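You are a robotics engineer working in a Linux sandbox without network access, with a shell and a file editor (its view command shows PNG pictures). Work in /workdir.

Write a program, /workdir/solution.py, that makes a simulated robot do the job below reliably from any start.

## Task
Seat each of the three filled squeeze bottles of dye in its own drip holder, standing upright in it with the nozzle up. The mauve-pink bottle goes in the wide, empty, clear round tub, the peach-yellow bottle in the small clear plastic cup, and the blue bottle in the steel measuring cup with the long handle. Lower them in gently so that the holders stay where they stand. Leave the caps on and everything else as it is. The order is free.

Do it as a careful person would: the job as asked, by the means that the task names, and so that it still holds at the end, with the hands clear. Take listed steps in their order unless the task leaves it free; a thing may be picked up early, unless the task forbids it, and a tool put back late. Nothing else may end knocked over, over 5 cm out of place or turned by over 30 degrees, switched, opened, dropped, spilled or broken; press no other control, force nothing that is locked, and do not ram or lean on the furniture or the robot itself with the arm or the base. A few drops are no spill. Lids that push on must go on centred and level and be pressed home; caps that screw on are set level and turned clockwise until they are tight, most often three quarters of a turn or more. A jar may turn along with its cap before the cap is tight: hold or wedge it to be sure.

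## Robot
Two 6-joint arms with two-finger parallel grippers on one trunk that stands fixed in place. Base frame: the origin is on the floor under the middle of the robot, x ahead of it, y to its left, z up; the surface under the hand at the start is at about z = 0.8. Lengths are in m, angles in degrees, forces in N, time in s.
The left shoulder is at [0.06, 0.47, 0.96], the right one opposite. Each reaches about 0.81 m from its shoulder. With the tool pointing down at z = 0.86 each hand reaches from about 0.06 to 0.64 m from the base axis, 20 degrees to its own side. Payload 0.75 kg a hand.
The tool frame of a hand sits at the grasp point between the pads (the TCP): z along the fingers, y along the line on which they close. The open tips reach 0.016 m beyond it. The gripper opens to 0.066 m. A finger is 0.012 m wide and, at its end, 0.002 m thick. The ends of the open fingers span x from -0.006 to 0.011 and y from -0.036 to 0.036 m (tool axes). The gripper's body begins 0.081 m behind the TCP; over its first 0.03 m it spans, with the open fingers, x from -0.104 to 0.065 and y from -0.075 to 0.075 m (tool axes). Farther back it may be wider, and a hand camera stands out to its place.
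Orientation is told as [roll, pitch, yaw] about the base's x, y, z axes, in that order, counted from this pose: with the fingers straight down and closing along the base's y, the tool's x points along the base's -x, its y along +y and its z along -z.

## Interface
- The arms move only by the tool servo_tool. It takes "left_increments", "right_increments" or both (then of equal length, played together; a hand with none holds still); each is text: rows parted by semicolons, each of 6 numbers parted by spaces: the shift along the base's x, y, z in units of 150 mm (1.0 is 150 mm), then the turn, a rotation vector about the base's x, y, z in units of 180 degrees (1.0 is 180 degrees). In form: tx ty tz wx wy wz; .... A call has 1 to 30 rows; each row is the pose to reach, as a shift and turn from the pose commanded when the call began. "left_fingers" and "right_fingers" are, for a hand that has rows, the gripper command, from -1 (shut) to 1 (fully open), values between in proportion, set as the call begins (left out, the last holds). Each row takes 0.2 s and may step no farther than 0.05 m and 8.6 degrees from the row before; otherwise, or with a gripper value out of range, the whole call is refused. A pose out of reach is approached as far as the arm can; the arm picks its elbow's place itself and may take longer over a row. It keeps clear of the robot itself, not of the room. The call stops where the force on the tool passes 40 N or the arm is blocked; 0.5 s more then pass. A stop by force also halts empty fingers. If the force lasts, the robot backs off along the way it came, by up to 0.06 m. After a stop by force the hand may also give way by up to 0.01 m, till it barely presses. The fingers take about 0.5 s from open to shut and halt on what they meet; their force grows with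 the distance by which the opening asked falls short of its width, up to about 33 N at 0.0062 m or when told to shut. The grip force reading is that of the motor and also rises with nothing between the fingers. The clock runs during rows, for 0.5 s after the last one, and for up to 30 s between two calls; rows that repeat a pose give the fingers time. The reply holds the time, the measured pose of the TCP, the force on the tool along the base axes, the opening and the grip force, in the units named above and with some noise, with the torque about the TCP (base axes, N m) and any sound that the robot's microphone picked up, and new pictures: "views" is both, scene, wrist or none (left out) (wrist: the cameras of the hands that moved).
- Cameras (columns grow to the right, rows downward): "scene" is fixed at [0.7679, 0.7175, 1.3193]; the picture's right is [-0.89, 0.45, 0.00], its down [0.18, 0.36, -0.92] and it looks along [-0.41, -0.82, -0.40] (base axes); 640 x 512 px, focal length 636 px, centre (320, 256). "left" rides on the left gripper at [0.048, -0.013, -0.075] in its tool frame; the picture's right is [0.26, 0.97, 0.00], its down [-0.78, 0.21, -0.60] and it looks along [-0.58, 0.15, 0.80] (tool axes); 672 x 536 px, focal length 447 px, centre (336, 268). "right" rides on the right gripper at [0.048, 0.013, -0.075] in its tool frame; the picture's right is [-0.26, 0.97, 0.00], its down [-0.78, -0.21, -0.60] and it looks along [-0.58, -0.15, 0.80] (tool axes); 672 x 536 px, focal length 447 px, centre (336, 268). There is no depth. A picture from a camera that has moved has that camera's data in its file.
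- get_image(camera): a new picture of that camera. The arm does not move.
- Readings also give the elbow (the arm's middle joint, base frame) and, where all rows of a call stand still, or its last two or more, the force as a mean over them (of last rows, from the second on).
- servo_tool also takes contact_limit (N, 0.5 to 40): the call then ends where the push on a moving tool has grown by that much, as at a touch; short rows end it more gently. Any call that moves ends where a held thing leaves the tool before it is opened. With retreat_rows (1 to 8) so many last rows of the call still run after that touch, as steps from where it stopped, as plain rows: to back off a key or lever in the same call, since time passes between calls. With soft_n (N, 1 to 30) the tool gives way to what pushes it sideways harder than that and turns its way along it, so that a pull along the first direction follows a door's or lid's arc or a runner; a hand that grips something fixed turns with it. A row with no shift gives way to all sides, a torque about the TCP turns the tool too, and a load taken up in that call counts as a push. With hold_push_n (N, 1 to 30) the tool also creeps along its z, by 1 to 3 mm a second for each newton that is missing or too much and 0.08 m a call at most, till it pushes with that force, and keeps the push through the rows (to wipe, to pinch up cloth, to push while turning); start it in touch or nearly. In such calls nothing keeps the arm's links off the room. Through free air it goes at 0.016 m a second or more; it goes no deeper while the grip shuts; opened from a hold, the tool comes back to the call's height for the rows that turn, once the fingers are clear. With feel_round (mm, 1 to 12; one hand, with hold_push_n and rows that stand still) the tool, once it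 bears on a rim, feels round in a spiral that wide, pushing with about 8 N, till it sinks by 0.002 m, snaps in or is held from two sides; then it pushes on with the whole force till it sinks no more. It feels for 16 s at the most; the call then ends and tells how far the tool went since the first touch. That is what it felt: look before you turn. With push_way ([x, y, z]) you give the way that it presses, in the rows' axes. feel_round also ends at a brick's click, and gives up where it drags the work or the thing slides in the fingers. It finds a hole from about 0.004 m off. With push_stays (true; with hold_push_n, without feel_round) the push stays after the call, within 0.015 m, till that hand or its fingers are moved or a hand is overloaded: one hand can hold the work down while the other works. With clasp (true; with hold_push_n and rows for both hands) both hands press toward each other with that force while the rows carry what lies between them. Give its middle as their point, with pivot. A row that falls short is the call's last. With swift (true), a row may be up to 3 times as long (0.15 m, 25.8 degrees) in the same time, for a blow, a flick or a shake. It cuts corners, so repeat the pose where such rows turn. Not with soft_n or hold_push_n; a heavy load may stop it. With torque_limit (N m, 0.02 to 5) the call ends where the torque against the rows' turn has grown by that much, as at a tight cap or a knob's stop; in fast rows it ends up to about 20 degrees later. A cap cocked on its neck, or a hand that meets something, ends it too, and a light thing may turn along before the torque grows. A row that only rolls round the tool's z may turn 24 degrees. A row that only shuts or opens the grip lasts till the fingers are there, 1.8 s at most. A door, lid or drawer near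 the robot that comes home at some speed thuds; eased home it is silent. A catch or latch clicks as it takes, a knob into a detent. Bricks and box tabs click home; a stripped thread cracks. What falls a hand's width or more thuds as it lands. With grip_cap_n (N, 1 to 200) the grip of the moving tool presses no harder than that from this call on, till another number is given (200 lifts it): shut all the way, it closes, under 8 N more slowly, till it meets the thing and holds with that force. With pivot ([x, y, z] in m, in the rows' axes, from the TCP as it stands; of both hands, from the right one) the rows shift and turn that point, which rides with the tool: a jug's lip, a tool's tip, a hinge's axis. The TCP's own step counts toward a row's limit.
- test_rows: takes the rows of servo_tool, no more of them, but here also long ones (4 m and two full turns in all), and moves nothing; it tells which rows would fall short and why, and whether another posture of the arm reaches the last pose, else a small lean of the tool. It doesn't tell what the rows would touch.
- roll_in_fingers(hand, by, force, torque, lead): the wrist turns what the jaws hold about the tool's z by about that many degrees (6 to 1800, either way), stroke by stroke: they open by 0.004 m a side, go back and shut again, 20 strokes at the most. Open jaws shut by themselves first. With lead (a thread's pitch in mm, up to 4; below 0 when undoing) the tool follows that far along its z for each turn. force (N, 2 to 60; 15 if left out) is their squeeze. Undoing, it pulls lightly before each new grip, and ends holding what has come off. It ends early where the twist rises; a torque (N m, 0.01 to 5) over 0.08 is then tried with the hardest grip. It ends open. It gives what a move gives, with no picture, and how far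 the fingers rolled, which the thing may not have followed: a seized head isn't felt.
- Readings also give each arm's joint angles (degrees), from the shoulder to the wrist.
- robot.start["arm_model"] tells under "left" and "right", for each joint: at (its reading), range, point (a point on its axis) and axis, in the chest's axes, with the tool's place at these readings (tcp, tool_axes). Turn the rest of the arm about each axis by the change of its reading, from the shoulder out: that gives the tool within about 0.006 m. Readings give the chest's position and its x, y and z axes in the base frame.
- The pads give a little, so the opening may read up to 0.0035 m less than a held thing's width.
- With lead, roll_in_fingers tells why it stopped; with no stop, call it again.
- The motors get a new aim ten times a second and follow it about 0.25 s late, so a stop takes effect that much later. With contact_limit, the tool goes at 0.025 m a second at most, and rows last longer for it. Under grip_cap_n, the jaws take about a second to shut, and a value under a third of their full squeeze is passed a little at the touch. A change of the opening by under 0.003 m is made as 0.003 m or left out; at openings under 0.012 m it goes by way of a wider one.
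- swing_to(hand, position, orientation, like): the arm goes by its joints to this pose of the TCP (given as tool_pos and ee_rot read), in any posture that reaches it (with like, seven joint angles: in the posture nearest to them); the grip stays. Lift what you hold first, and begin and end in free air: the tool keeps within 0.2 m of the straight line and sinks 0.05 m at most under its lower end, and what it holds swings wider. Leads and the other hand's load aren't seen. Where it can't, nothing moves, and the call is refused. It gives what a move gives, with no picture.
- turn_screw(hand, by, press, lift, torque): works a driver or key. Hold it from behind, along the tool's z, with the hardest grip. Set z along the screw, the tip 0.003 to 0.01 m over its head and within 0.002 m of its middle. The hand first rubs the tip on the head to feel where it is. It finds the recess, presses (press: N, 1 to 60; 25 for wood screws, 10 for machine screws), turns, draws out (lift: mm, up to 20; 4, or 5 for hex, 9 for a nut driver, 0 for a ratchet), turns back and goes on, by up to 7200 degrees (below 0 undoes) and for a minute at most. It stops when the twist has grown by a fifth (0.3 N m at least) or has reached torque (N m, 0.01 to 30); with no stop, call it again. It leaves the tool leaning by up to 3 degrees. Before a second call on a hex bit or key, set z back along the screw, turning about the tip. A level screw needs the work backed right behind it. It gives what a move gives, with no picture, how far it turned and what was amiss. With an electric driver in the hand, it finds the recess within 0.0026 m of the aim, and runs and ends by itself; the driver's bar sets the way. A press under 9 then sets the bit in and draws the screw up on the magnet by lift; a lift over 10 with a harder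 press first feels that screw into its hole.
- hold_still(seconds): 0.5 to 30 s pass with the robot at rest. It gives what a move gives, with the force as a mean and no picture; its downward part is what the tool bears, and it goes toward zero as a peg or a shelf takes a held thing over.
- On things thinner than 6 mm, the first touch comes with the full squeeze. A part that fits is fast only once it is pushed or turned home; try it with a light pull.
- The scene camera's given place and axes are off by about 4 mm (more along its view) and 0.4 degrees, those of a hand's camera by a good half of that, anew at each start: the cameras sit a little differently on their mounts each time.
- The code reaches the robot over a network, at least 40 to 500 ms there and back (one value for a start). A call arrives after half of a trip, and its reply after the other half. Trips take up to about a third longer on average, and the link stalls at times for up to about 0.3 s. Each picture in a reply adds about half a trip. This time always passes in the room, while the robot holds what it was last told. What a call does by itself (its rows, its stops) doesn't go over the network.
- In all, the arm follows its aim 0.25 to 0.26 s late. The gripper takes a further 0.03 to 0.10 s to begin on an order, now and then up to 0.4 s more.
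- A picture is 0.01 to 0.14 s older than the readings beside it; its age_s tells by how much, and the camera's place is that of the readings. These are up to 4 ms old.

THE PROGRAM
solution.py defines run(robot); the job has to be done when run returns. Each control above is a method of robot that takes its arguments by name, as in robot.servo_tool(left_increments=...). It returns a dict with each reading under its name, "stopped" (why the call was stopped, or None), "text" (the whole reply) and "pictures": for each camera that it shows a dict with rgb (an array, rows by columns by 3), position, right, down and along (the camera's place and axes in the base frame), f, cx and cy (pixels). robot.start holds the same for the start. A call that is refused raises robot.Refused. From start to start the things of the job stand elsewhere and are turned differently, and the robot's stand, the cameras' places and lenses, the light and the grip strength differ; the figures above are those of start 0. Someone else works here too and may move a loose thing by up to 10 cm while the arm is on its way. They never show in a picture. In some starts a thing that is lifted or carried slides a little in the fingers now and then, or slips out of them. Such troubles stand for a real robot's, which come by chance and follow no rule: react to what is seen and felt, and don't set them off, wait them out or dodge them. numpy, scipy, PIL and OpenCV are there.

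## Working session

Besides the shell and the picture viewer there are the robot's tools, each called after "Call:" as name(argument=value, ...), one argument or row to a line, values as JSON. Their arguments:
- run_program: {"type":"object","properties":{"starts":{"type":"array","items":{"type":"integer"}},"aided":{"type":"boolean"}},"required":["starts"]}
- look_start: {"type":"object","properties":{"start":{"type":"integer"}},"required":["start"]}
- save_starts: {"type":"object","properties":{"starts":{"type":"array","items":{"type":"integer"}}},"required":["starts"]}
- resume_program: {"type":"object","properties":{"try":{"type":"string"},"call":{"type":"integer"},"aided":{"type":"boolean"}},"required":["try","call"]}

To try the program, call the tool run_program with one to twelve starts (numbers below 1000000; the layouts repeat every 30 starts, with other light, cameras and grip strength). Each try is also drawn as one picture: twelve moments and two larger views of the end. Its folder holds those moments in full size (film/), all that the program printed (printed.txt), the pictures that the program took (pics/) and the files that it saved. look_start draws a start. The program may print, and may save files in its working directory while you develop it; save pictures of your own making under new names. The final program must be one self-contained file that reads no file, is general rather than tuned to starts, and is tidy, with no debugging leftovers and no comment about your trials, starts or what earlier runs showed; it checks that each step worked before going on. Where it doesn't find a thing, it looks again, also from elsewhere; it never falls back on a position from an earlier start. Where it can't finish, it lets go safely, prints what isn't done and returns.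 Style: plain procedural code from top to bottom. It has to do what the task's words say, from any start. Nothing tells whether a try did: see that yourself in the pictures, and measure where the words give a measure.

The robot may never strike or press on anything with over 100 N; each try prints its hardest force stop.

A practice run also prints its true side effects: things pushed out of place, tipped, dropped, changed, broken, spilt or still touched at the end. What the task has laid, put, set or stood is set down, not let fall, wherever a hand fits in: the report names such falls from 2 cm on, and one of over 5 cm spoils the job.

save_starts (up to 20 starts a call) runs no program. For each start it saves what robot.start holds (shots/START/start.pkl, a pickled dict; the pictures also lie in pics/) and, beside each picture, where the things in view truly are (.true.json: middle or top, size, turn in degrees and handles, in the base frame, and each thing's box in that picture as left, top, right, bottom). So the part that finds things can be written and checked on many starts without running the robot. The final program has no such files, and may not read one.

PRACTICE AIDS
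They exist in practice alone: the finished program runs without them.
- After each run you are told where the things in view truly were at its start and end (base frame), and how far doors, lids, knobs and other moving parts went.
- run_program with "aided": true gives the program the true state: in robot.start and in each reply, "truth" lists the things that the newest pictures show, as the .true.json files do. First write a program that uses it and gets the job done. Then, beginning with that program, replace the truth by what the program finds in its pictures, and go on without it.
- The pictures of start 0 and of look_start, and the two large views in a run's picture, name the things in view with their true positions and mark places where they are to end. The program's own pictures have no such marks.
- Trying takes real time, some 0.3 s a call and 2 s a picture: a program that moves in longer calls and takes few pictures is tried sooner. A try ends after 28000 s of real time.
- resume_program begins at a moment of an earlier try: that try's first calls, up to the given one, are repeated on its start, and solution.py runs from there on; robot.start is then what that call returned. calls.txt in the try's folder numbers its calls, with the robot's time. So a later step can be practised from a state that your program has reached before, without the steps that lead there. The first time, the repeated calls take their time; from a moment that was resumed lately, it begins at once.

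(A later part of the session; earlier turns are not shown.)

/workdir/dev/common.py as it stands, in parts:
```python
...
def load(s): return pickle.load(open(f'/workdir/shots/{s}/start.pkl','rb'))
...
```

```bash
cd /workdir && for s in 19 30 33; do echo "== $s"; cut -c1-330 runs/008_start$s/diag.txt | tail -32; done; grep -h -B2 -A2 "NEW" runs/008_start14/diag.txt | cut -c1-300
```

```text
== 19
 look 6 call 52 t110 rs: tub 0.67/1.4(0,-2,0) clear 0.67/1.0(-1,-2,1) steel 0.45/1.0(0,-2,-1) yello 0.62/1.0(-2,-1,0) blue  0.15/0.6(-2,-1,0) mauve 0.93/1.9(0,-2,0)
    held: rel [-0.9 -1.4 110.4] tilt [0.3 0.1] slide [0.5 -1.6] [0.0 0.1 -5.3] gap 0.0460 TRUE rel [-1.0 -1.0 110.0] tilt 1
 look 7 call 59 t119 rs: tub 0.63/1.4(0,-2,0) clear 0.67/1.0(-1,-2,1) steel 0.46/1.0(0,-2,-1) yello 0.62/1.0(-2,-1,0) blue  0.12/0.5(-2,-1,0) mauve 0.94/1.9(0,-3,0)
    held: rel [0.4 0.6 79.5] tilt [0.2 -0.1] slide [0.4 -1.6] [0.0 0.1 -5.1] gap 0.0460 TRUE rel [1.0 1.0 79.0] tilt 1
 look 8 call 67 t129 rs: tub 0.65/1.4(0,-2,0) clear 0.67/1.0(-1,-2,1) steel 0.44/1.0(0,-2,-1) yello 0.62/1.0(-2,-1,0) blue  0.15/0.6(-2,-1,0) mauve 0.90/1.9(0,-3,0)
    held: rel [-1.9 -1.8 17.7] tilt [0.2 0.4] slide [0.2 -2.0] [0.1 0.1 -6.0] gap 0.0460 TRUE rel [-2.0 0.0 17.0] tilt 1
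 look 9 call 73 t136 rs: tub 0.64/1.3(0,-2,0) clear 0.67/1.0(-1,-2,1) steel 0.44/1.0(0,-2,-1) yello 0.62/1.0(-2,-1,0) blue  0.15/0.6(-2,-1,0) mauve 0.94/1.9(0,-4,0)
    held: rel [0.9 -1.3 4.7] tilt [-0.1 0.2] slide [-0.0 -1.6] [0.1 0.1 -5.5] gap 0.0460 TRUE rel [1.0 1.0 4.0] tilt 0
 lower -> True call 73 gaps [0.046, 0.066]
 seat -> True call 73 gaps [0.046, 0.066]
 let_go -> None call 76 gaps [0.066, 0.066]
 look 10 call 80 t146 lrs: tub 0.65/1.4(0,-2,0) clear 0.87/1.4(-1,-3,0) steel 0.69/1.9(0,-2,-1) yello 0.62/1.0(-2,-1,0) blue  0.15/0.6(-2,-1,0) mauve 1.25/2.6(0,-2,-1)
 look 11 call 85 t162 s: tub 0.37/0.8(0,-2,0) clear 0.66/1.0(-1,-3,0) steel 0.46/1.0(0,-2,-1) yello 0.62/1.0(-2,-1,0) blue  0.38/0.9(-2,-1,0) mauve 0.42/1.0(0,-2,-1)
PLAN ('yellow bottle', 'right', 'pitch 35', 'cost 0.99')
 look 12 call 90 t172 rs: tub 0.37/0.8(0,-2,0) clear 1.10/1.9(-1,-3,0) steel 0.46/1.0(-1,-2,-1) yello 0.98/1.6(-3,-1,0) blue  0.37/0.9(-2,-1,0) mauve 0.42/1.0(0,-2,-1)
 look 13 call 95 t178 rs: tub 0.37/0.8(-1,-2,0) clear 0.86/1.5(-1,-3,0) steel 0.45/1.0(-1,-2,-1) yello 1.00/1.6(-3,-1,0) blue  0.38/0.9(-2,-1,0) mauve 0.42/1.0(0,-2,-1)
 take -> True call 99 gaps [0.066, 0.046]
 post_lookout -> True call 100 gaps [0.066, 0.046]
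 look 14 call 103 t196 ls: tub 0.37/0.8(-1,-2,0) clear 0.99/1.9(-1,-3,0) steel 0.44/1.0(-1,-2,-1) blue  0.39/0.9(-2,-1,0) mauve 0.42/1.0(0,-2,-1) yello 0.59/1.0(-4,0,0)
    held: rel [-373.9 -74.5 -0.9] tilt [0.3 -0.1] slide [-0.2 0.6] [0.2 0.1 -0.2] gap 0.0460 TRUE rel [-371.0 -77.0 0.0] tilt 0
 look 15 call 108 t203 ls: tub 0.37/0.8(-1,-2,0) clear 0.97/1.9(-2,-3,0) steel 0.45/1.0(-1,-2,-1) blue  0.38/0.9(-3,-1,0) mauve 0.42/1.0(-1,-2,-1) yello 0.59/1.0(-2,-2,1)
    held: rel [-372.5 -75.3 103.7] tilt [0.0 0.5] slide [-0.3 -0.2] [0.8 0.0 -17.8] gap 0.0460 TRUE rel [-372.0 -75.0 103.0] tilt 1
 look 16 call 113 t214 ls: tub 0.34/0.7(-1,-3,0) clear 0.99/1.9(-2,-3,1) steel 0.45/1.0(-2,-2,-1) blue  0.38/0.9(-3,-1,0) mauve 0.13/0.6(-1,-2,-1) yello 0.80/1.8(-2,-4,0)
    held: rel [-0.0 11.8 106.9] tilt [-0.6 -2.3] slide [-0.2 -2.4] [0.6 0.3 -21.3] gap 0.0460 TRUE rel [-1.0 9.0 107.0] tilt 3
 look 17 call 120 t222 ls: tub 0.30/0.7(-1,-3,0) clear 1.00/1.9(-2,-3,1) steel 0.46/1.0(-2,-2,-1) blue  0.39/0.9(-3,-1,0) mauve 0.21/0.7(-1,-2,-1) yello 0.74/1.7(-2,-2,0)
    held: rel [-5.0 -1.5 118.1] tilt [0.4 0.2] slide [-0.2 -2.4] [-1.9 0.4 -24.2] gap 0.0460 TRUE rel [-4.0 -2.0 119.0] tilt 0
   !! call 122 stopped: stopped in row 2 (right hand): the force on the tool passed its limit at 40 N (the readings are from after the stop); the commanded pose is now the measured one | right joints allow a turn about the tool's z of: [150.0, -190.0] / stops so far: 1, the hardest at 40 N / stopped in row 2 (right hand): the fo
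 lower -> False call 122 gaps [0.066, 0.046]
 seat -> False call 122 gaps [0.066, 0.046]
 look 18 call 126 t228 rls: tub 0.23/0.6(-1,-3,0) clear 0.88/1.6(-2,-3,0) steel 0.44/1.0(-2,-2,-1) blue  0.38/0.9(-3,-1,0) mauve 0.09/0.4(-1,-2,-1) yello 0.96/2.2(-2,-3,1)
    held: rel [-2.9 0.9 63.6] tilt [2.9 1.6] slide [0.3 -2.7] [-0.1 1.8 -23.4] gap 0.0460 TRUE rel [2.0 3.0 63.0] tilt 3
END calls 126 clock 227.7 cpu 25
== 30
 look 5 call 49 t94 ls: tub 0.36/0.8(-3,2,0) clear 1.14/2.0(-3,3,0) steel 0.38/1.0(-2,3,0) mauve 0.56/1.0(-2,3,0) blue  0.45/0.9(-2,3,0) yello 0.68/1.3(-2,1,-1)
    held: rel [1.7 0.5 120.7] tilt [-1.3 0.2] slide [-0.3 -1.3] [-0.9 0.0 -3.6] gap 0.0465 TRUE rel [-1.0 3.0 122.0] tilt 1
 look 6 call 55 t99 ls: tub 0.36/0.8(-3,2,0) clear 1.05/1.8(-3,3,0) steel 0.38/1.0(-2,3,0) mauve 0.56/1.0(-2,3,0) blue  0.45/0.9(-2,3,0) yello 0.74/1.3(-2,1,-1)
    held: rel [0.0 -0.5 97.0] tilt [0.0 -0.1] slide [-0.4 -1.4] [-1.0 0.0 -3.8] gap 0.0465 TRUE rel [-1.0 1.0 98.0] tilt 0
 look 7 call 61 t104 ls: tub 0.36/0.8(-3,2,0) clear 0.98/1.7(-3,2,0) steel 0.38/1.0(-2,3,0) mauve 0.56/1.0(-2,3,0) blue  0.46/0.9(-2,3,0) yello 0.73/1.4(-2,0,0)
    held: rel [-0.4 0.7 67.7] tilt [-0.2 0.1] slide [-0.5 -1.5] [-1.3 0.1 -3.3] gap 0.0465 TRUE rel [-1.0 3.0 68.0] tilt 0
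 look 8 call 68 t111 ls: tub 0.36/0.8(-3,2,0) clear 0.97/1.7(-3,2,0) steel 0.39/1.0(-2,2,0) mauve 0.57/1.0(-2,3,0) blue  0.46/0.9(-2,3,0) yello 0.63/1.5(-3,1,-1)
    held: rel [0.4 0.6 18.6] tilt [-0.1 -0.5] slide [0.0 -1.5] [-1.6 0.2 -3.7] gap 0.0465 TRUE rel [0.0 1.0 20.0] tilt 0
 look 9 call 74 t116 ls: tub 0.36/0.8(-3,2,0) clear 0.92/1.7(-3,1,0) steel 0.38/1.0(-2,3,0) mauve 0.58/1.0(-2,3,0) blue  0.46/0.9(-2,3,0) yello 0.58/1.6(-3,2,-5)
    held: rel [-0.4 4.8 -1.0] tilt [0.1 -1.4] slide [1.2 -0.9] [-2.4 0.3 -7.3] gap 0.0462 TRUE rel [0.0 1.0 4.0] tilt 0
 lower -> True call 74 gaps [0.066, 0.0462]
 seat -> True call 74 gaps [0.066, 0.0462]
 let_go -> None call 77 gaps [0.066, 0.066]
 look 10 call 81 t124 rls: tub 0.36/0.8(-3,1,0) clear 0.91/1.6(-3,0,0) steel 0.39/1.0(-2,2,0) mauve 0.57/1.0(-3,2,0) yello 1.17/2.6(-4,4,-3) blue  0.46/0.9(-2,3,0)
 look 11 call 85 t136 s: tub 0.36/0.8(-3,1,0) clear 0.37/0.8(-3,0,0) steel 0.38/1.0(-2,2,0) mauve 0.56/1.0(-2,2,0) yello 0.40/1.0(-4,4,-3) blue  0.45/1.0(-2,3,0)
PLAN ('blue bottle', 'right', 'pitch 35', 'cost 1.00')
 look 12 call 90 t148 rs: tub 0.36/0.8(-3,1,0) clear 0.37/0.8(-3,0,0) steel 0.38/1.0(-2,2,0) mauve 0.95/1.7(-2,3,0) yello 0.40/1.0(-4,5,-2) blue  0.79/1.6(-2,3,0)
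 look 13 call 95 t153 rs: tub 0.37/0.8(-3,1,0) clear 0.37/0.8(-3,0,0) steel 0.38/1.0(-2,2,0) mauve 0.86/1.7(-2,3,0) yello 0.39/1.0(-4,4,-3) blue  0.81/1.6(-2,3,0)
 take -> True call 99 gaps [0.066, 0.0468]
 post_lookout -> True call 100 gaps [0.066, 0.0468]
 look 14 call 103 t167 ls: tub 0.37/0.8(-2,1,0) clear 0.65/1.2(-3,0,0) steel 0.71/2.0(-2,1,0) mauve 0.54/1.0(-2,2,0) yello 0.56/1.4(-4,5,-2) blue  0.28/0.6(-1,1,0)
    held: rel [-352.1 195.5 -0.7] tilt [-0.0 -0.1] slide [-0.2 -0.1] [-0.2 -0.0 0.4] gap 0.0468 TRUE rel [-352.9 195.8 0.0] tilt 1
 look 15 call 108 t173 ls: tub 0.36/0.8(-2,1,0) clear 0.62/1.2(-3,-1,0) steel 0.75/2.0(-2,1,0) mauve 0.55/1.0(-2,2,0) yello 0.55/1.4(-4,5,-2) blue  0.16/0.3(-2,3,1)
    held: rel [-348.1 200.5 123.5] tilt [-2.3 -1.0] slide [-0.4 -2.5] [-0.9 -0.1 1.9] gap 0.0462 TRUE rel [-351.9 197.8 123.0] tilt 2
 look 16 call 114 t185 ls: tub 0.37/0.8(-2,0,0) clear 0.62/1.2(-3,-1,0) steel 0.72/2.0(-2,1,0) mauve 0.57/1.0(-2,2,0) yello 0.55/1.4(-4,5,-2) blue  0.70/1.4(-3,1,-1)
    held: rel [1.6 2.5 127.9] tilt [-2.5 -2.8] slide [-0.0 -2.9] [-2.6 -0.1 -4.0] gap 0.0459 TRUE rel [-0.9 -1.2 129.0] tilt 3
   !! call 116 stopped: stopped in row 4 (right hand): the force on the tool passed its limit at 40 N (the readings are from after the stop); the commanded pose is now the measured one | right joints allow a turn about the tool's z of: [160.0, -190.0] / stops so far: 1, the hardest at 40 N / stopped in row 4 (right hand): the fo
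 lower -> False call 116 gaps [0.066, 0.0459]
 seat -> False call 116 gaps [0.066, 0.0459]
 look 17 call 120 t190 rls: tub 0.37/0.8(-2,1,0) clear 0.61/1.2(-3,-1,0) steel 0.68/1.7(-2,1,0) mauve 0.57/1.0(-2,2,0) yello 0.31/1.0(-4,5,-2) blue  0.91/2.1(-2,0,-2)
    held: rel [-4.4 -4.4 51.0] tilt [2.4 1.9] slide [-0.1 -2.8] [-3.3 0.3 -3.4] gap 0.0459 TRUE rel [0.1 -0.2 53.0] tilt 3
END calls 120 clock 189.9 cpu 25
== 33
survey call 22 {'tub': ('[621.5 316.8]', '[-2.6 4.7 -0.3]'), 'clear cup': ('[575.1 -231.6]', '[-2.0 5.3 0.3]'), 'steel cup': ('[598.3 17.9]', '[-1.9 4.7 -0.2]'), 'mauve bottle': ('[345.9 314.4]', '[-2.3 4.4 0.3]'), 'yellow bottle': ('[390.2 -223.6]', '[-2.0 5.5 -0.2]'), 'blue bottle': ('[367.1 -17.4]', '[-2.1 4.8 0.2]')}
PLAN ('mauve bottle', 'left', 'pitch 45', 'cost 1.21')
 look 1 call 26 t60 ls: tub 0.46/0.7(-2,4,0) clear 0.63/1.0(-2,5,0) steel 0.67/1.7(-2,4,0) mauve 0.53/1.0(-2,4,0) yello 0.96/1.6(-2,5,0) blue  0.79/1.6(-2,4,0)
 look 2 call 31 t65 ls: tub 0.46/0.7(-2,4,0) clear 0.62/1.0(-2,5,0) steel 0.64/1.7(-2,4,0) mauve 0.52/1.0(-2,4,0) yello 0.93/1.5(-2,5,0) blue  0.69/1.5(-2,4,0)
 take -> True call 34 gaps [0.0483, 0.0659]
 post_lookout -> True call 35 gaps [0.0483, 0.0659]
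 look 3 call 38 t79 rs: tub 0.76/1.6(-2,4,0) clear 0.63/1.0(-2,5,0) steel 0.55/1.5(-2,4,0) yello 0.60/1.0(-2,5,0) blue  0.43/1.0(-2,4,0) mauve 0.33/0.6(-2,3,-1)
    held: rel [-276.2 -4.1 -0.3] tilt [0.2 0.2] slide [0.3 -0.2] [0.2 0.1 -0.7] gap 0.0483 TRUE rel [-276.0 -3.0 0.0] tilt 0
   !! call 39 stopped: stopped in row 9 (left hand): the held thing left the tool; the commanded pose is now the measured one | left joints allow a turn about the tool's z of: [60.0, -280.0] / stopped in row 9 (left hand): the held thing left the tool; the commanded pose is now the measured one
 look 4 call 42 t84 rs: tub 0.72/1.6(-2,4,0) clear 0.63/1.0(-2,5,0) steel 0.54/1.5(-2,4,0) yello 0.60/1.0(-2,5,0) blue  0.43/1.0(-2,4,0) mauve 0.45/1.1(-3,4,0)
    held: rel [-275.4 -5.7 0.4] tilt [-1.4 1.0] slide [3.5 -0.7] [-1.5 2.3 -89.4] gap 0.0096 TRUE rel [-277.0 -4.0 0.0] tilt 1
 seat -> False call 42 gaps [0.0096, 0.0659]
 look 5 call 46 t85 lrs: tub 0.73/1.6(-3,4,0) clear 0.63/1.0(-2,5,0) steel 0.70/2.1(-2,4,0) yello 0.53/1.5(-2,5,0) blue  0.53/1.9(-2,4,0) mauve 0.72/1.4(-3,4,0)
    held: rel [-275.1 -5.5 0.7] tilt [-1.3 0.9] slide [3.7 -0.7] [-0.1 4.7 -90.4] gap 0.0096 TRUE rel [-277.0 -4.0 0.0] tilt 1
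END calls 46 clock 85.2 cpu 20
 take -> True call 128 gaps [0.066, 0.0461]
 post_lookout -> True call 130 gaps [0.066, 0.0461]
 look 17 call 133 t193 ls: tub 0.23/0.8(5,-4,0) clear 1.24/2.0(3,-3,0)*NEW* steel 0.28/0.8(4,-3,0) mauve 0.42/1.0(6,-3,-1) blue  0.17/0.3(4,-2,0) yello 0.82/1.3(3,-3,0)
    held: rel [-118.7 -49.7 -0.2] tilt [0.0 -0.2] slide [0.2 0.2] [0.1 0.0 -0.0] gap 0.0461 TRUE rel [-119.0 -50.0 0.0] tilt 0
 post_lookout -> True call 133 gaps [0.066, 0.0461]
```

```bash
cd /workdir && cat dev/calls.py dev/forces.py dev/slides.py; grep -h '!!' runs/00[678]*/diag.txt | cut -c1-400
```

```text
import sys,pickle,numpy as np
LOG=pickle.load(open(f'/workdir/runs/{sys.argv[1]}/calls.pkl','rb')); h=sys.argv[2]
for i in range(int(sys.argv[3]),int(sys.argv[4])+1):
    n,kw,r=LOG[i]
    if n=='get_image':
        tr=[ (t['name'][:5],t['centre'],t['tilt']) for t in r.get('truth',[]) if len(sys.argv)>5 and sys.argv[5] in t['name'] and 'nozzle' not in t['name']]
        print(i,'image',kw['camera'],tr); continue
    inc=kw.get(h+'_increments'); d=''
    if inc:
        rows=inc.split(';'); v=np.array(rows[-1].split(),float); d='n%2d d%s w%s'%(len(rows),np.round(v[:3]*150,1),np.round(v[3:]*180,1))
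    extra=' / '.join(l for l in r['text'].split('\n') if not l.startswith(('left','right','chest','clock')))
    print(i,n[:5],'t%.1f'%r['clock'],d,{k:v for k,v in kw.items() if 'incr' not in k and k!='seconds'} or '','p',np.round(np.array(r[h+'_tool_pos'])*1000,1),'F',np.round(r[h+'_force']).astype(int),'gap',r[h+'_finger_gap'],r[h+'_finger_force'],extra)
import sys,pickle,glob,numpy as np
rows=[]
for f in glob.glob(f'/workdir/runs/{sys.argv[1]}_start*/calls.pkl'):
    LOG=pickle.load(open(f,'rb')); prev=LOG[0][2]
    for i,(n,kw,r) in enumerate(LOG):
        if n=='get_image': continue
        for h in ('left','right'):
            if h+'_increments' in kw:
                a,b=np.array(prev[h+'_force']),np.array(r[h+'_force'])
                rows.append((np.linalg.norm(b-a),np.linalg.norm(b),np.linalg.norm(a),prev[h+'_joint angles'][3],r[h+'_joint angles'][3],len(kw[h+'_increments'].split(';')),bool(r['stopped']),f.split('/')[3],i))
        prev=r
print('by change'); [print('%.0f %.0f %.0f elbow %.0f->%.0f n %d'%r[:6],*r[6:]) for r in sorted(rows,reverse=True)[:14]]
print('by abs'); [print('%.0f %.0f %.0f elbow %.0f->%.0f n %d'%r[:6],*r[6:]) for r in sorted(rows,key=lambda r:-r[1])[:10]]
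import sys,re,glob
for f in sorted(glob.glob(f'/workdir/runs/{sys.argv[1]}_start*/diag.txt'),key=lambda f:int(re.search(r'start(\d+)',f).group(1))):
    print(f.split('/')[3],end=' ')
    for l in open(f):
        if l.startswith('PLAN'): print('\n    ',l[5:14].strip("('"),end=' ')
        m=re.search(r'slide \[(\S+) (\S+)\] \[(\S+) (\S+) (\S+)\]',l)
        if m: print('%.0f(%.0f°)'%(float(m[5]),float(m[2])) if abs(float(m[2]))>3 else '%.0f'%float(m[5]),end=' ')
    print()
   !! call 110 stopped: stopped in row 9 (right hand): the held thing left the tool; the commanded pose is now the measured one | right joints allow a turn about the tool's z of: [70.0, -280.0] / stopped in row 9 (right hand): the held thing left the tool; the commanded pose is now the measured one
   !! call 112 stopped: stopped in row 4 (right hand): the force on the tool passed its limit at 40 N (the readings are from after the stop); the commanded pose is now the measured one | right joints allow a turn about the tool's z of: [210.0, -130.0] / stops so far: 1, the hardest at 40 N / stopped in row 4 (right hand): the force on the tool passed its limit at 40 N (the readings are from after 
   !! call 197 stopped: stopped in row 4 (right hand): the force on the tool passed its limit at 40 N (the readings are from after the stop); the commanded pose is now the measured one | right joints allow a turn about the tool's z of: [140.0, -200.0] / stops so far: 1, the hardest at 40 N / stopped in row 4 (right hand): the force on the tool passed its limit at 40 N (the readings are from after 
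   !! call 122 stopped: stopped in row 2 (right hand): the force on the tool passed its limit at 40 N (the readings are from after the stop); the commanded pose is now the measured one | right joints allow a turn about the tool's z of: [150.0, -190.0] / stops so far: 1, the hardest at 40 N / stopped in row 2 (right hand): the force on the tool passed its limit at 40 N (the readings are from after 
   !! call 116 stopped: stopped in row 4 (right hand): the force on the tool passed its limit at 40 N (the readings are from after the stop); the commanded pose is now the measured one | right joints allow a turn about the tool's z of: [160.0, -190.0] / stops so far: 1, the hardest at 40 N / stopped in row 4 (right hand): the force on the tool passed its limit at 40 N (the readings are from after 
   !! call 39 stopped: stopped in row 9 (left hand): the held thing left the tool; the commanded pose is now the measured one | left joints allow a turn about the tool's z of: [60.0, -280.0] / stopped in row 9 (left hand): the held thing left the tool; the commanded pose is now the measured one
   !! call 47 stopped: stopped in row 4 (right hand): the force on the tool passed its limit at 40 N (the readings are from after the stop); the commanded pose is now the measured one | right joints allow a turn about the tool's z of: [130.0, -210.0] / stops so far: 1, the hardest at 40 N / stopped in row 4 (right hand): the force on the tool passed its limit at 40 N (the readings are from after t
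```

```bash
cd /workdir && python3 dev/calls.py 008_start19 right 104 123 yellow; echo; python3 dev/calls.py 008_start30 right 104 117 turq; echo;  python3 dev/calls.py 008_start35 right 40 50; python3 - <<'E'
import pickle
L=pickle.load(open('/workdir/runs/008_start19/calls.pkl','rb'))
for i in (121,122): print(L[i][1]); print(L[i][2]['text'])
E
```

```text
104 servo t200.1 n12 d[  1.2   0.  126.5] w[-0.1 -0.3  0.2]  p [ 316.9 -207.6 1026.1] F [  2   0 -10] gap 0.046 14.2 
105 servo t201.4 n 2 d[ 0.   0.7 14.2] w[ 1.9 -1.2 -0.1]  p [ 317.2 -205.7 1039.3] F [  2   2 -10] gap 0.046 14.1 
106 hold_ t202.7   p [ 317.4 -205.5 1040.2] F [ 1  2 -9] gap 0.046 14.3 
107 image left [('yello', [0.322, -0.213, 0.988], 1)]
108 image scene [('yello', [0.322, -0.213, 0.988], 1)]
109 servo t210.9 n30 d[347.4  70.8   8.9] w[-0.9 -1.7 36. ]  p [ 664.1 -134.3 1049.9] F [-21 -14  -6] gap 0.046 14.8 
110 servo t212.9 n 6 d[24.9  5.1  0.6] w[-0.1 -0.1  2.6]  p [ 689.7 -128.4 1051.1] F [-27 -18 -10] gap 0.046 14.1 
111 hold_ t214.2   p [ 689.8 -128.5 1051.2] F [-26 -16  -8] gap 0.046 15.0 
112 image left [('yello', [0.693, -0.129, 0.992], 3), ('lemon', [0.92, -0.22, 0.846], 0)]
113 image scene [('yello', [0.693, -0.129, 0.992], 3), ('lemon', [0.92, -0.22, 0.846], 0)]
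114 servo t217.4 n 5 d[ 1.7 -6.7 18.2] w[-2.4  0.5 -0.2]  p [ 691.7 -135.  1066.9] F [-17 -10  -6] gap 0.046 14.1 
115 servo t218.4 n 1 d[-0.2 -0.2  2.5] w[-0.2 -0.2 -0.5]  p [ 692.3 -136.8 1071.7] F [-12  -8  -3] gap 0.046 14.3 
116 servo t219.4 n 1 d[-0.8  1.6 -2.3] w[-0.   0.2  0.1]  p [ 692.8 -136.6 1073.4] F [ 1 -1  2] gap 0.046 13.9 
117 servo t220.6 n 1 d[-1.3  1.4 -4. ] w[-0.2  0.5  0.1]  p [ 692.1 -135.2 1067.8] F [1 0 2] gap 0.046 14.1 
118 hold_ t222.2   p [ 691.8 -134.7 1065.2] F [1 0 3] gap 0.046 14.3 
119 image left [('yello', [0.69, -0.14, 1.004], 0), ('lemon', [0.92, -0.22, 0.846], 0)]
120 image scene [('yello', [0.69, -0.14, 1.004], 0), ('lemon', [0.92, -0.22, 0.846], 0)]
121 servo t224.8 n 2 d[ 3.9  1.2 -6.5] w[ 0.2 -0.4  0. ]  p [ 695.8 -132.1 1052.7] F [ 2  0 -1] gap 0.046 14.7 
122 servo t226.3 n 2 d[-0.2 -1.1 -7.6] w[ 0.2 -0.5  0.1]  p [ 696.8 -130.2 1006. ] F [-21 -16  -6] gap 0.046 14.5 stops so far: 1, the hardest at 40 N / stopped in row 2 (right hand): the force on the tool passed its limit at 40 N (the readings are from after the stop); the commanded pose is now the measured one
123 hold_ t227.7   p [ 697.4 -130.1 1007.4] F [-23 -16  -6] gap 0.046 14.2 stops so far: 1, the hardest at 40 N

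104 servo t170.4 n12 d[  2.7  -1.5 127.2] w[ 0.1 -0.7 -1.3]  p [ 266.9  187.  1013.4] F [  0  -3 -10] gap 0.0462 15.9 
105 servo t171.8 n 4 d[-0.6 -4.  34.8] w[ 2.8 -0.8 -0. ]  p [ 267.2  185.5 1043.6] F [ 1  1 -9] gap 0.0462 15.7 
106 hold_ t172.9   p [ 267.3  185.9 1045.4] F [ 1  2 -8] gap 0.0462 15.4 
107 image left [('turqu', [0.276, 0.174, 1.008], 2)]
108 image scene [('turqu', [0.276, 0.174, 1.008], 2)]
109 servo t176.0 n10 d[  32.2 -106.     5. ] w[-0.1  0.5  1. ]  p [ 298.5   80.9 1067. ] F [ 4 23  0] gap 0.0462 15.8 
110 servo t177.0 n 2 d[  1.   -1.  -16.6] w[-1.1  0.   0.2]  p [ 299.2   78.4 1056.3] F [ 3 18  1] gap 0.0462 16.1 
111 servo t183.7 n30 d[325.2 -89.9 -11.1] w[ -1.8   0.  -11.6]  p [ 623.8  -15.1 1053.5] F [-25 -24 -10] gap 0.0459 15.5 
112 hold_ t184.8   p [ 624.2  -14.  1053.8] F [-26 -23 -11] gap 0.0459 14.9 
113 image left [('turqu', [0.627, -0.025, 1.014], 3), ('turqu', [0.87, -0.1, 0.846], 0)]
114 image scene [('turqu', [0.627, -0.025, 1.014], 3), ('turqu', [0.87, -0.1, 0.846], 0)]
115 servo t187.2 n 6 d[  4.6   2.6 -21.3] w[-2.8  2.5 -0.5]  p [ 630.3  -13.7 1033.4] F [-19 -18  -6] gap 0.0459 14.9 
116 servo t188.8 n 4 d[ -2.1   3.1 -19.2] w[0.1 0.  0.4]  p [629.  -10.4 974.5] F [ 5  3 -2] gap 0.0459 15.0 stops so far: 1, the hardest at 40 N / stopped in row 4 (right hand): the force on the tool passed its limit at 40 N (the readings are from after the stop); the commanded pose is now the measured one
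117 hold_ t189.9   p [628.8 -10.5 977.6] F [-18 -17  -7] gap 0.0459 15.8 stops so far: 1, the hardest at 40 N

40 image left []
41 image scene []
42 servo t86.8 n11 d[  1.3  -3.  125.2] w[-0.1  0.1 -0.7]  p [ 328.3  176.7 1020.9] F [ -4 -12 -11] gap 0.0471 12.9 
43 servo t88.0 n 3 d[-0.7 -5.3 28.3] w[ 2.4 -0.8 -0.1]  p [ 328.9  175.2 1044. ] F [ 5 20 -4] gap 0.0471 13.0 
44 hold_ t89.1   p [ 329.5  174.7 1045. ] F [  0  -3 -10] gap 0.0471 13.2 
45 image left []
46 image scene []
47 servo t90.9 n30 d[ 209.  -232.9    5.5] w[  0.8  -0.5 -34.2]  p [ 329.9  172.5 1045.4] F [ -6 -28  -9] gap 0.0471 12.4 stops so far: 1, the hardest at 40 N / stopped in row 4 (right hand): the force on the tool passed its limit at 40 N (the readings are from after the stop); the commanded pose is now the measured one
48 hold_ t92.1   p [ 329.8  172.7 1045.6] F [ -7 -26  -8] gap 0.0471 13.0 stops so far: 1, the hardest at 40 N
49 image left []
50 image scene []
{'right_increments': '0.012969 0.003964 -0.021655 0.000511 -0.001222 0.000052;0.025937 0.007928 -0.043309 0.001022 -0.002444 0.000104'}
clock: 224.8
left_tool_pos: [0.5448, 0.0308, 1.0313]
left_ee_rot: [-1.0, -44.8, -51.3]
left_force: [-3.4, 2.1, 1.0]
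left_wrist_torque: [0.04, 0.01, -0.01]
left_finger_gap: 0.066
left_finger_force: 0.1
left_joint angles: [39.3, 33.8, 0.0, 56.8, 13.2, 46.2, -17.9]
left_elbow: [0.227, 0.3327, 1.1762]
right_tool_pos: [0.6958, -0.1321, 1.0527]
right_ee_rot: [-0.9, -53.3, 13.3]
right_force: [2.3, 0.4, -0.9]
right_wrist_torque: [-0.11, 0.36, -0.13]
right_finger_gap: 0.046
right_finger_force: 14.7
right_joint angles: [32.4, 57.8, 0.0, 12.2, -18.7, 59.9, 21.4]
right_elbow: [0.301, -0.317, 1.0691]
right joints allow a turn about the tool's z of: [150.0, -190.0]
chest position: [-0.0001, -0.0, 0.9602]
chest axes: [[1.0, 0.0, 0.0], [0.0, 1.0, 0.0], [0.0, 0.0, 1.0]]
{'right_increments': '-0.000677 -0.003643 -0.025241 0.000640 -0.001409 0.000321;-0.001354 -0.007287 -0.050483 0.001279 -0.002819 0.000641'}
clock: 226.3
left_tool_pos: [0.5443, 0.0309, 1.0308]
left_ee_rot: [-1.1, -44.7, -51.3]
left_force: [-13.7, 9.7, -6.1]
left_wrist_torque: [-0.21, -0.24, 0.07]
left_finger_gap: 0.066
left_finger_force: 0.0
left_joint angles: [39.3, 33.8, 0.0, 56.8, 13.2, 46.4, -17.9]
left_elbow: [0.227, 0.3327, 1.1762]
right_tool_pos: [0.6968, -0.1302, 1.006]
right_ee_rot: [-2.8, -50.2, 15.3]
right_force: [-21.0, -15.5, -6.0]
right_wrist_torque: [0.07, -0.26, 0.04]
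right_finger_gap: 0.046
right_finger_force: 14.5
right_joint angles: [32.4, 55.3, 0.0, 24.7, -19.8, 53.3, 23.4]
right_elbow: [0.297, -0.3198, 1.0822]
right joints allow a turn about the tool's z of: [150.0, -190.0]
chest position: [0.0, -0.0, 0.9602]
chest axes: [[1.0, 0.0, -0.0001], [0.0, 1.0, 0.0], [0.0001, 0.0, 1.0]]
stops so far: 1, the hardest at 40 N
stopped in row 2 (right hand): the force on the tool passed its limit at 40 N (the readings are from after the stop); the commanded pose is now the measured one
```

```bash
cd /workdir && python3 dev/forces.py '00[678]'; python3 dev/slides.py 008
```

```text
by change
56 28 28 elbow 53->62 n 4 False 006_start0 230
51 36 18 elbow 82->33 n 30 False 008_start30 111
48 17 31 elbow 46->46 n 2 False 007_start12 55
47 17 30 elbow 42->86 n 12 False 008_start32 15
46 13 35 elbow 37->65 n 30 False 008_start35 55
46 17 29 elbow 44->86 n 12 False 007_start9 15
46 29 18 elbow 45->45 n 1 False 006_start0 203
46 17 29 elbow 43->86 n 12 False 008_start34 6
45 16 30 elbow 44->86 n 12 False 007_start3 6
45 17 29 elbow 44->85 n 12 False 007_start11 15
45 16 30 elbow 44->86 n 12 False 007_start11 6
45 23 23 elbow 36->37 n 28 True 007_start5 112
44 17 28 elbow 42->86 n 12 False 008_start35 15
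44 16 28 elbow 43->86 n 12 False 007_start4 6
by abs
8 37 29 elbow 37->32 n 3 False 007_start6 209
51 36 18 elbow 82->33 n 30 False 008_start30 111
8 35 28 elbow 39->38 n 1 False 008_start35 51
35 35 1 elbow 91->44 n 30 False 007_start4 35
2 35 35 elbow 44->43 n 1 False 007_start4 36
8 34 26 elbow 48->32 n 6 False 008_start19 110
36 33 9 elbow 100->39 n 26 False 008_start32 186
39 33 6 elbow 90->43 n 28 False 007_start12 106
35 32 4 elbow 90->44 n 19 False 007_start11 12
10 32 22 elbow 50->53 n 2 False 007_start12 60
008_start14 
     mauve b 1 1 -0 -1 1 -0 1 -0 -0 -0 
     yellow  -0 0 -1 -1 -0 0 -0 -3 
     blue bo -0 -1 1 1 0 1 -1 
008_start15 
     mauve b -0 3 2 2 2 2 1 
     yellow  0 1 -0 1 0 1 -1 
     blue bo -1 1 -0 -0 -2 -1 -1 
008_start16 
     mauve b 0 1 1 1 1 -0 -0 
     blue bo -0 -1 -1 -1 2 0 0 
     yellow  0 -1 -1 -1 -0 -0 -2 
008_start17 
     mauve b -0 -1 -0 -0 -0 -1 -0 
     yellow  -0 -0 -0 -1 -1 -0 -1 
     blue bo 0 -1 0 1 1 1 1 
008_start18 
     yellow  0 0 0 0 1 0 -2 
     blue bo 0 1 1 0 -0 -0 -0 
     mauve b -1 -2 -1 -2 -1 -1 -1 
008_start19 
     mauve b -1 0 -5 -5 -5 -6 -6 
     yellow  -0 -18 -21 -24 -23 
008_start30 
     yellow  0 0 -4 -4 -3 -4 -7 
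     blue bo 0 2 -4 -3 
008_start31 
     yellow  -0 -0 -0 0 1 0 -3 
     blue bo 0 0 -0 -0 -0 0 0 
     mauve b 0 0 2 1 2 0 1 
008_start32 
     mauve b -1 -1 0 -3 -2 -3 -3 
     yellow  -1 -1 -2 -1 -0 -1 -1 -2 
     blue bo -0 -0 -2 -2 -2 -3 -4 
008_start33 
     mauve b -1 -89 -90 
008_start34 
     mauve b -0 -1 -2 -2 -1 -3 -2 
     yellow  1 2 2 2 3 2 -0 
     blue bo -3 -1 1 0 1 0 1 
008_start35 
     blue bo 0 -0 0 -0 1 1 1 1 0 
     mauve b -0 -2 1 0 1 -0 -0 
     yellow  -0 0 0 0 1 -2 -6 
```

```bash
cd /workdir && cat dev/plan_t.py; python3 - <<'E'
import pickle,glob,numpy as np,json,collections
rows=[]
for f in glob.glob('/workdir/runs/00[678]_start*/calls.pkl'):
    LOG=pickle.load(open(f,'rb')); prev=LOG[0][2]
    for i,(n,kw,r) in enumerate(LOG):
        if n=='get_image': continue
        for h in ('left','right'):
            if h+'_increments' in kw:
                rows.append((r[h+'_joint angles'][3],np.linalg.norm(r[h+'_force']),np.linalg.norm(np.array(r[h+'_force'])-prev[h+'_force']),bool(r['stopped']) and 'force' in r['stopped'],prev[h+'_joint angles'][3]))
        prev=r
R=np.array(rows,float)
for lo in range(10,100,5):
    m=(R[:,0]>=lo)&(R[:,0]<lo+5)
    if m.any(): print(lo,m.sum(),'absF p50 %.0f p90 %.0f max %.0f'%tuple(np.percentile(R[m,1],[50,90,100])),'stops',R[m,3].sum(),R[m&(R[:,3]>0)][:,[4,0]].tolist())
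U=collections.defaultdict(list)
for f in glob.glob('/workdir/runs/00[678]_start*/calls.pkl'):
    seen={}
    for n,kw,r in pickle.load(open(f,'rb')):
        for t in r.get('truth') or []: seen[t['name']]=t
    for n,t in seen.items(): U[n].append((tuple(np.round(t['centre'],2)),tuple(t.get('size',[]))))
for n,v in U.items():
    c=np.array([x[0] for x in v]); print(n,len(v),c.min(0),c.max(0),v[0][1])
E
```

```text
from surv import *
import surv
def layout(s):
    LOG=pickle.load(open(f'/workdir/runs/{"004" if s<10 else "005"}_start{s}/log.pkl','rb')); T={}
    for r,p in LOG: T.update(truths(r['truth']))
    return T
if not os.path.exists('/workdir/dev/layouts.pkl'): pickle.dump([layout(s) for s in range(20)],open('/workdir/dev/layouts.pkl','wb'))
L=pickle.load(open('/workdir/dev/layouts.pkl','rb'))
def setup(T):
    w=new_world(Record(start=load(0)))
    for h in SHOULDER: renew_play(w,h)
    for n,c in T.items():
        if n!='other tub': w.belief,w.things[n]=free_body(w.belief,(np.r_[c,0.8],np.eye(3)),STANDING_DOUBT)
    return w
if __name__=='__main__':
  for s in map(int,sys.argv[1:]):
    w=setup(L[s]); waiting=list(HOLDER_OF); t0=time.time(); print('layout',s)
    while waiting:
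        p=next_transfer(w,waiting)
        if not p: print('  NO PLAN',waiting); break
        places=standing_places(w); del places[p.bottle]; room=room_for(w,places)
        d=lambda q:'hd %4.0f j %s gap %.3f'%(heading_of(q[1][:,2])/DEG,np.round(solve_arm(p.hand,*q)[0][2:5]/DEG).astype(int),clearance(p.hand,*sweep([backed(q,.1),q,raised(q,.125)]),room).min())
        cs=sweep([raised(p.take,CARRY_HEIGHT)]+p.carry)
        print('  %-6s %-5s pitch %2.0f cost %.1f | %s | %s | vias %d gap %.3f top %.2f'%(p.bottle[:6],p.hand,-np.arcsin(p.take[1][2,2])/DEG,p.cost,d(p.take),d(p.leave),len(p.carry)-1,clearance(p.hand,*cs,room_for(w,places,load=p.load)).min(),cs[0][:,2].max()))
        waiting.remove(p.bottle); w.things[p.bottle]=w.things[HOLDER_OF[p.bottle]]
    print('  t %.1f'%(time.time()-t0))
10 2 absF p50 3 p90 3 max 3 stops 0.0 []
15 3 absF p50 15 p90 19 max 20 stops 0.0 []
20 2 absF p50 27 p90 27 max 27 stops 1.0 [[12.2, 24.7]]
30 4 absF p50 35 p90 37 max 37 stops 1.0 [[20.0, 30.7]]
35 19 absF p50 21 p90 31 max 35 stops 3.0 [[38.5, 39.5], [36.0, 36.6], [36.1, 36.7]]
40 69 absF p50 28 p90 31 max 35 stops 0.0 []
45 40 absF p50 26 p90 30 max 31 stops 0.0 []
50 58 absF p50 18 p90 29 max 32 stops 0.0 []
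55 63 absF p50 13 p90 25 max 28 stops 0.0 []
60 66 absF p50 13 p90 25 max 28 stops 0.0 []
65 72 absF p50 8 p90 23 max 28 stops 0.0 []
70 128 absF p50 9 p90 22 max 25 stops 0.0 []
75 206 absF p50 9 p90 21 max 24 stops 0.0 []
80 214 absF p50 8 p90 19 max 22 stops 0.0 []
85 526 absF p50 9 p90 17 max 21 stops 0.0 []
90 279 absF p50 7 p90 16 max 20 stops 0.0 []
95 189 absF p50 7 p90 17 max 19 stops 0.0 []
yellow dye bottle 26 [ 0.39 -0.36  0.88] [ 0.7  -0.14  0.95] (0.049, 0.049, 0.17)
clear mixing cup 26 [ 0.42 -0.36  0.84] [ 0.69 -0.14  0.84] (0.074, 0.074, 0.08)
fuchsia dye bottle 26 [0.35 0.08 0.88] [0.66 0.33 1.01] (0.049, 0.049, 0.17)
clean dye tub 26 [0.44 0.08 0.85] [0.66 0.33 0.85] (0.147, 0.147, 0.092)
turquoise dye bottle 26 [ 0.37 -0.16  0.88] [0.67 0.03 0.94] (0.049, 0.049, 0.17)
measuring cup 26 [ 0.41 -0.15  0.83] [0.76 0.04 0.83] (0.165, 0.078, 0.052)
red nozzle tip 26 [ 0.39 -0.31  1.  ] [0.62 0.33 1.01] (0.01, 0.01, 0.012)
nozzle cap 26 [ 0.39 -0.32  0.98] [0.62 0.33 0.99] (0.032, 0.032, 0.047)
round dye tub 26 [ 0.4  -0.5   0.85] [ 0.5  -0.4   0.85] (0.147, 0.147, 0.092)
pink cloth bundle 26 [ 0.4  -0.5   0.83] [ 0.5  -0.4   0.83] ()
square dye tub 24 [ 0.58 -0.5   0.84] [ 0.68 -0.4   0.84] (0.152, 0.167, 0.075)
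red cloth bundle 24 [ 0.58 -0.5   0.83] [ 0.68 -0.4   0.83] ()
water jug 25 [0.79 0.09 0.93] [0.89 0.19 0.93] (0.199, 0.15, 0.258)
jug cap 24 [0.8  0.07 1.06] [0.9  0.17 1.06] (0.049, 0.049, 0.013)
jar lid 22 [ 0.87 -0.34  0.89] [ 0.92 -0.1   0.89] (0.081, 0.08, 0.014)
lemon yellow dye jar 10 [ 0.87 -0.32  0.85] [ 0.92 -0.22  0.85] (0.074, 0.073, 0.092)
turquoise dye jar 13 [ 0.87 -0.2   0.85] [ 0.92 -0.1   0.85] (0.074, 0.073, 0.092)
fuchsia dye jar 2 [ 0.92 -0.44  0.85] [ 0.92 -0.44  0.85] (0.074, 0.073, 0.092)
teaspoon 1 [ 0.61 -0.76  0.81] [ 0.61 -0.76  0.81] (0.14, 0.029, 0.014)
```

```bash
cd /workdir && python3 dev/slides.py 007 | tr '\n' '|' | sed 's/|007/\n007/g' | sed 's/  */ /g'; echo; grep -h held runs/007_start13/diag.txt | cut -c1-170 | head -24; grep -h held runs/006_start0/diag.txt | cut -c1-170 | awk 'NR>6' | head -20
```

```text
007_start2 | yellow -0 -0 -1 -1 -0 -2 -3 | blue bo 0 1 0 1 0 -0 -1 | mauve b -1 -0 1 2 2 1 1 
007_start3 | mauve b 0 -0 0 1 0 0 0 0 0 0 1 1 1 
007_start4 | yellow 1 1 2 2 2 2 -1 | mauve b -0 -2 -2 -2 -1 -2 -1 | blue bo -0 -0 -0 0 0 -1 -0 
007_start5 | mauve b 0 0 0 0 0 -0 -1 | blue bo 0 -1 -1 -1 -3(-4°) -3(-5°) -3(-5°) -5(-5°) -5(-5°) | yellow 0 0 0 1 1 0 -2 
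007_start6 | mauve b -1 0 -1 0 1 0 1 -1 -1 -1 | yellow -1 -6 -9 -10 -9 -10 -16 | blue bo 0 2 1 1 -5(-3°) -6 -6 -6 -6 
007_start7 | mauve b -0 1 -1 0 -0 0 0 | yellow 0 -0 -0 -0 2 -2 -5 | blue bo 1 -0 1 1 3 2 2 
007_start8 | mauve b 0 -0 -1 -1 -0 -0 -1 -1 | blue bo 0 1 1 1 2 -1 -0 | yellow -0 -3 -4 -4 -3 -4 -5 
007_start9 | mauve b 0 -0 1 0 1 0 0 | yellow 1 1 0 1 1 1 -2 | blue bo 0 0 2 1 2 2 2 
007_start10 | blue bo 0 -1 -1 -0 -0 -0 -1 -0 | mauve b 1 1 1 2 2 0 0 | yellow 0 -0 0 0 1 1 -5 
007_start11 | mauve b 0 -0 -0 -0 -0 -0 0 | yellow 0 0 -0 -0 0 -0 0 | blue bo -0 -1 -0 0 1 1 0 -0 
007_start12 | mauve b 0 -0 -3 1 1 0 0 | yellow 0 0 -86 
007_start13 | mauve b 0 -0 -0 0 0 -0 -0 | yellow -0 -29 -29 -29 -28 -29 -33 | blue bo 1 0 -0 1 1 -1 -0 |
    held: rel [-187.8 134.3 0.0] tilt [0.1 -0.1] slide [0.0 0.3] [0.2 0.0 0.0] gap 0.0468 TRUE rel [-188.0 133.0 0.0] tilt 0
    held: rel [-187.3 134.1 125.0] tilt [0.0 0.1] slide [0.1 -0.2] [0.2 0.1 -0.3] gap 0.0468 TRUE rel [-187.0 133.0 126.0] tilt 0
    held: rel [2.4 4.3 132.4] tilt [-2.1 -1.4] slide [0.3 -0.0] [-0.2 -0.0 -0.1] gap 0.0468 TRUE rel [0.0 2.0 133.0] tilt 3
    held: rel [2.2 1.0 110.3] tilt [-0.1 0.1] slide [0.3 -0.0] [-0.6 0.0 0.4] gap 0.0468 TRUE rel [2.0 1.0 110.0] tilt 0
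    held: rel [-1.0 -0.2 78.7] tilt [0.2 0.0] slide [0.3 0.0] [-0.8 -0.1 0.1] gap 0.0468 TRUE rel [0.0 -1.0 78.0] tilt 0
    held: rel [0.1 -0.5 17.6] tilt [-0.3 0.7] slide [0.4 -0.8] [-1.6 -0.1 -0.2] gap 0.0461 TRUE rel [0.0 1.0 17.0] tilt 1
    held: rel [3.8 -0.1 4.1] tilt [-0.6 -0.4] slide [0.6 -0.2] [-1.7 -0.1 -0.4] gap 0.0461 TRUE rel [3.0 -1.0 4.0] tilt 1
    held: rel [-214.4 7.3 -0.6] tilt [0.3 -0.2] slide [0.1 0.6] [0.1 0.0 -0.2] gap 0.0472 TRUE rel [-214.0 6.0 0.0] tilt 0
    held: rel [-208.6 8.5 96.1] tilt [-1.5 -0.1] slide [0.4 -1.4] [2.1 0.4 -28.8] gap 0.0461 TRUE rel [-212.0 6.0 96.0] tilt 1
    held: rel [0.1 3.4 103.5] tilt [-1.1 -1.5] slide [0.0 -0.9] [0.7 0.7 -28.6] gap 0.0461 TRUE rel [-1.0 1.0 104.0] tilt 2
    held: rel [0.2 -0.9 96.7] tilt [-0.1 0.2] slide [-0.1 -0.9] [0.6 0.8 -29.0] gap 0.0461 TRUE rel [0.0 -1.0 97.0] tilt 0
    held: rel [-0.5 -0.7 66.5] tilt [0.1 0.1] slide [-0.1 -1.0] [0.6 0.8 -28.3] gap 0.0461 TRUE rel [0.0 -1.0 66.0] tilt 0
    held: rel [-0.8 -0.1 17.2] tilt [0.1 -0.2] slide [0.0 -0.8] [0.2 1.0 -28.8] gap 0.0461 TRUE rel [-1.0 -1.0 16.0] tilt 0
    held: rel [3.2 1.6 -1.3] tilt [-1.1 -0.8] slide [0.9 -1.0] [-0.5 0.8 -33.0] gap 0.0461 TRUE rel [1.0 0.0 4.0] tilt 0
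    held: rel [-102.1 203.6 0.1] tilt [-0.0 0.3] slide [-0.3 0.1] [0.0 0.0 0.7] gap 0.0481 TRUE rel [-102.8 203.9 0.0] tilt 1
    held: rel [-99.4 205.0 126.5] tilt [-0.4 -0.1] slide [-0.1 -0.2] [0.1 -0.1 0.5] gap 0.0481 TRUE rel [-101.8 204.9 127.0] tilt 1
    held: rel [1.0 0.4 134.6] tilt [-0.9 -0.6] slide [-0.3 -0.3] [0.3 -0.0 -0.0] gap 0.0481 TRUE rel [-0.8 -0.1 135.0] tilt 1
    held: rel [-0.7 -1.5 70.1] tilt [0.3 0.8] slide [-0.7 -0.1] [0.3 0.0 0.9] gap 0.0481 TRUE rel [0.2 -0.1 70.0] tilt 1
    held: rel [0.6 0.1 38.4] tilt [-1.0 0.1] slide [-0.6 -0.8] [-0.8 0.1 0.7] gap 0.0468 TRUE rel [-0.8 -0.1 37.0] tilt 1
    held: rel [0.1 0.3 17.8] tilt [-0.1 -0.4] slide [-0.2 -1.3] [-0.9 0.1 -0.6] gap 0.0468 TRUE rel [0.2 -1.1 18.0] tilt 0
    held: rel [0.7 -0.8 3.6] tilt [0.3 0.4] slide [-0.4 -0.2] [-1.1 -0.0 -0.4] gap 0.0468 TRUE rel [1.2 -0.1 4.0] tilt 0grep: runs/006_start0/diag.txt: No such file or directory
```

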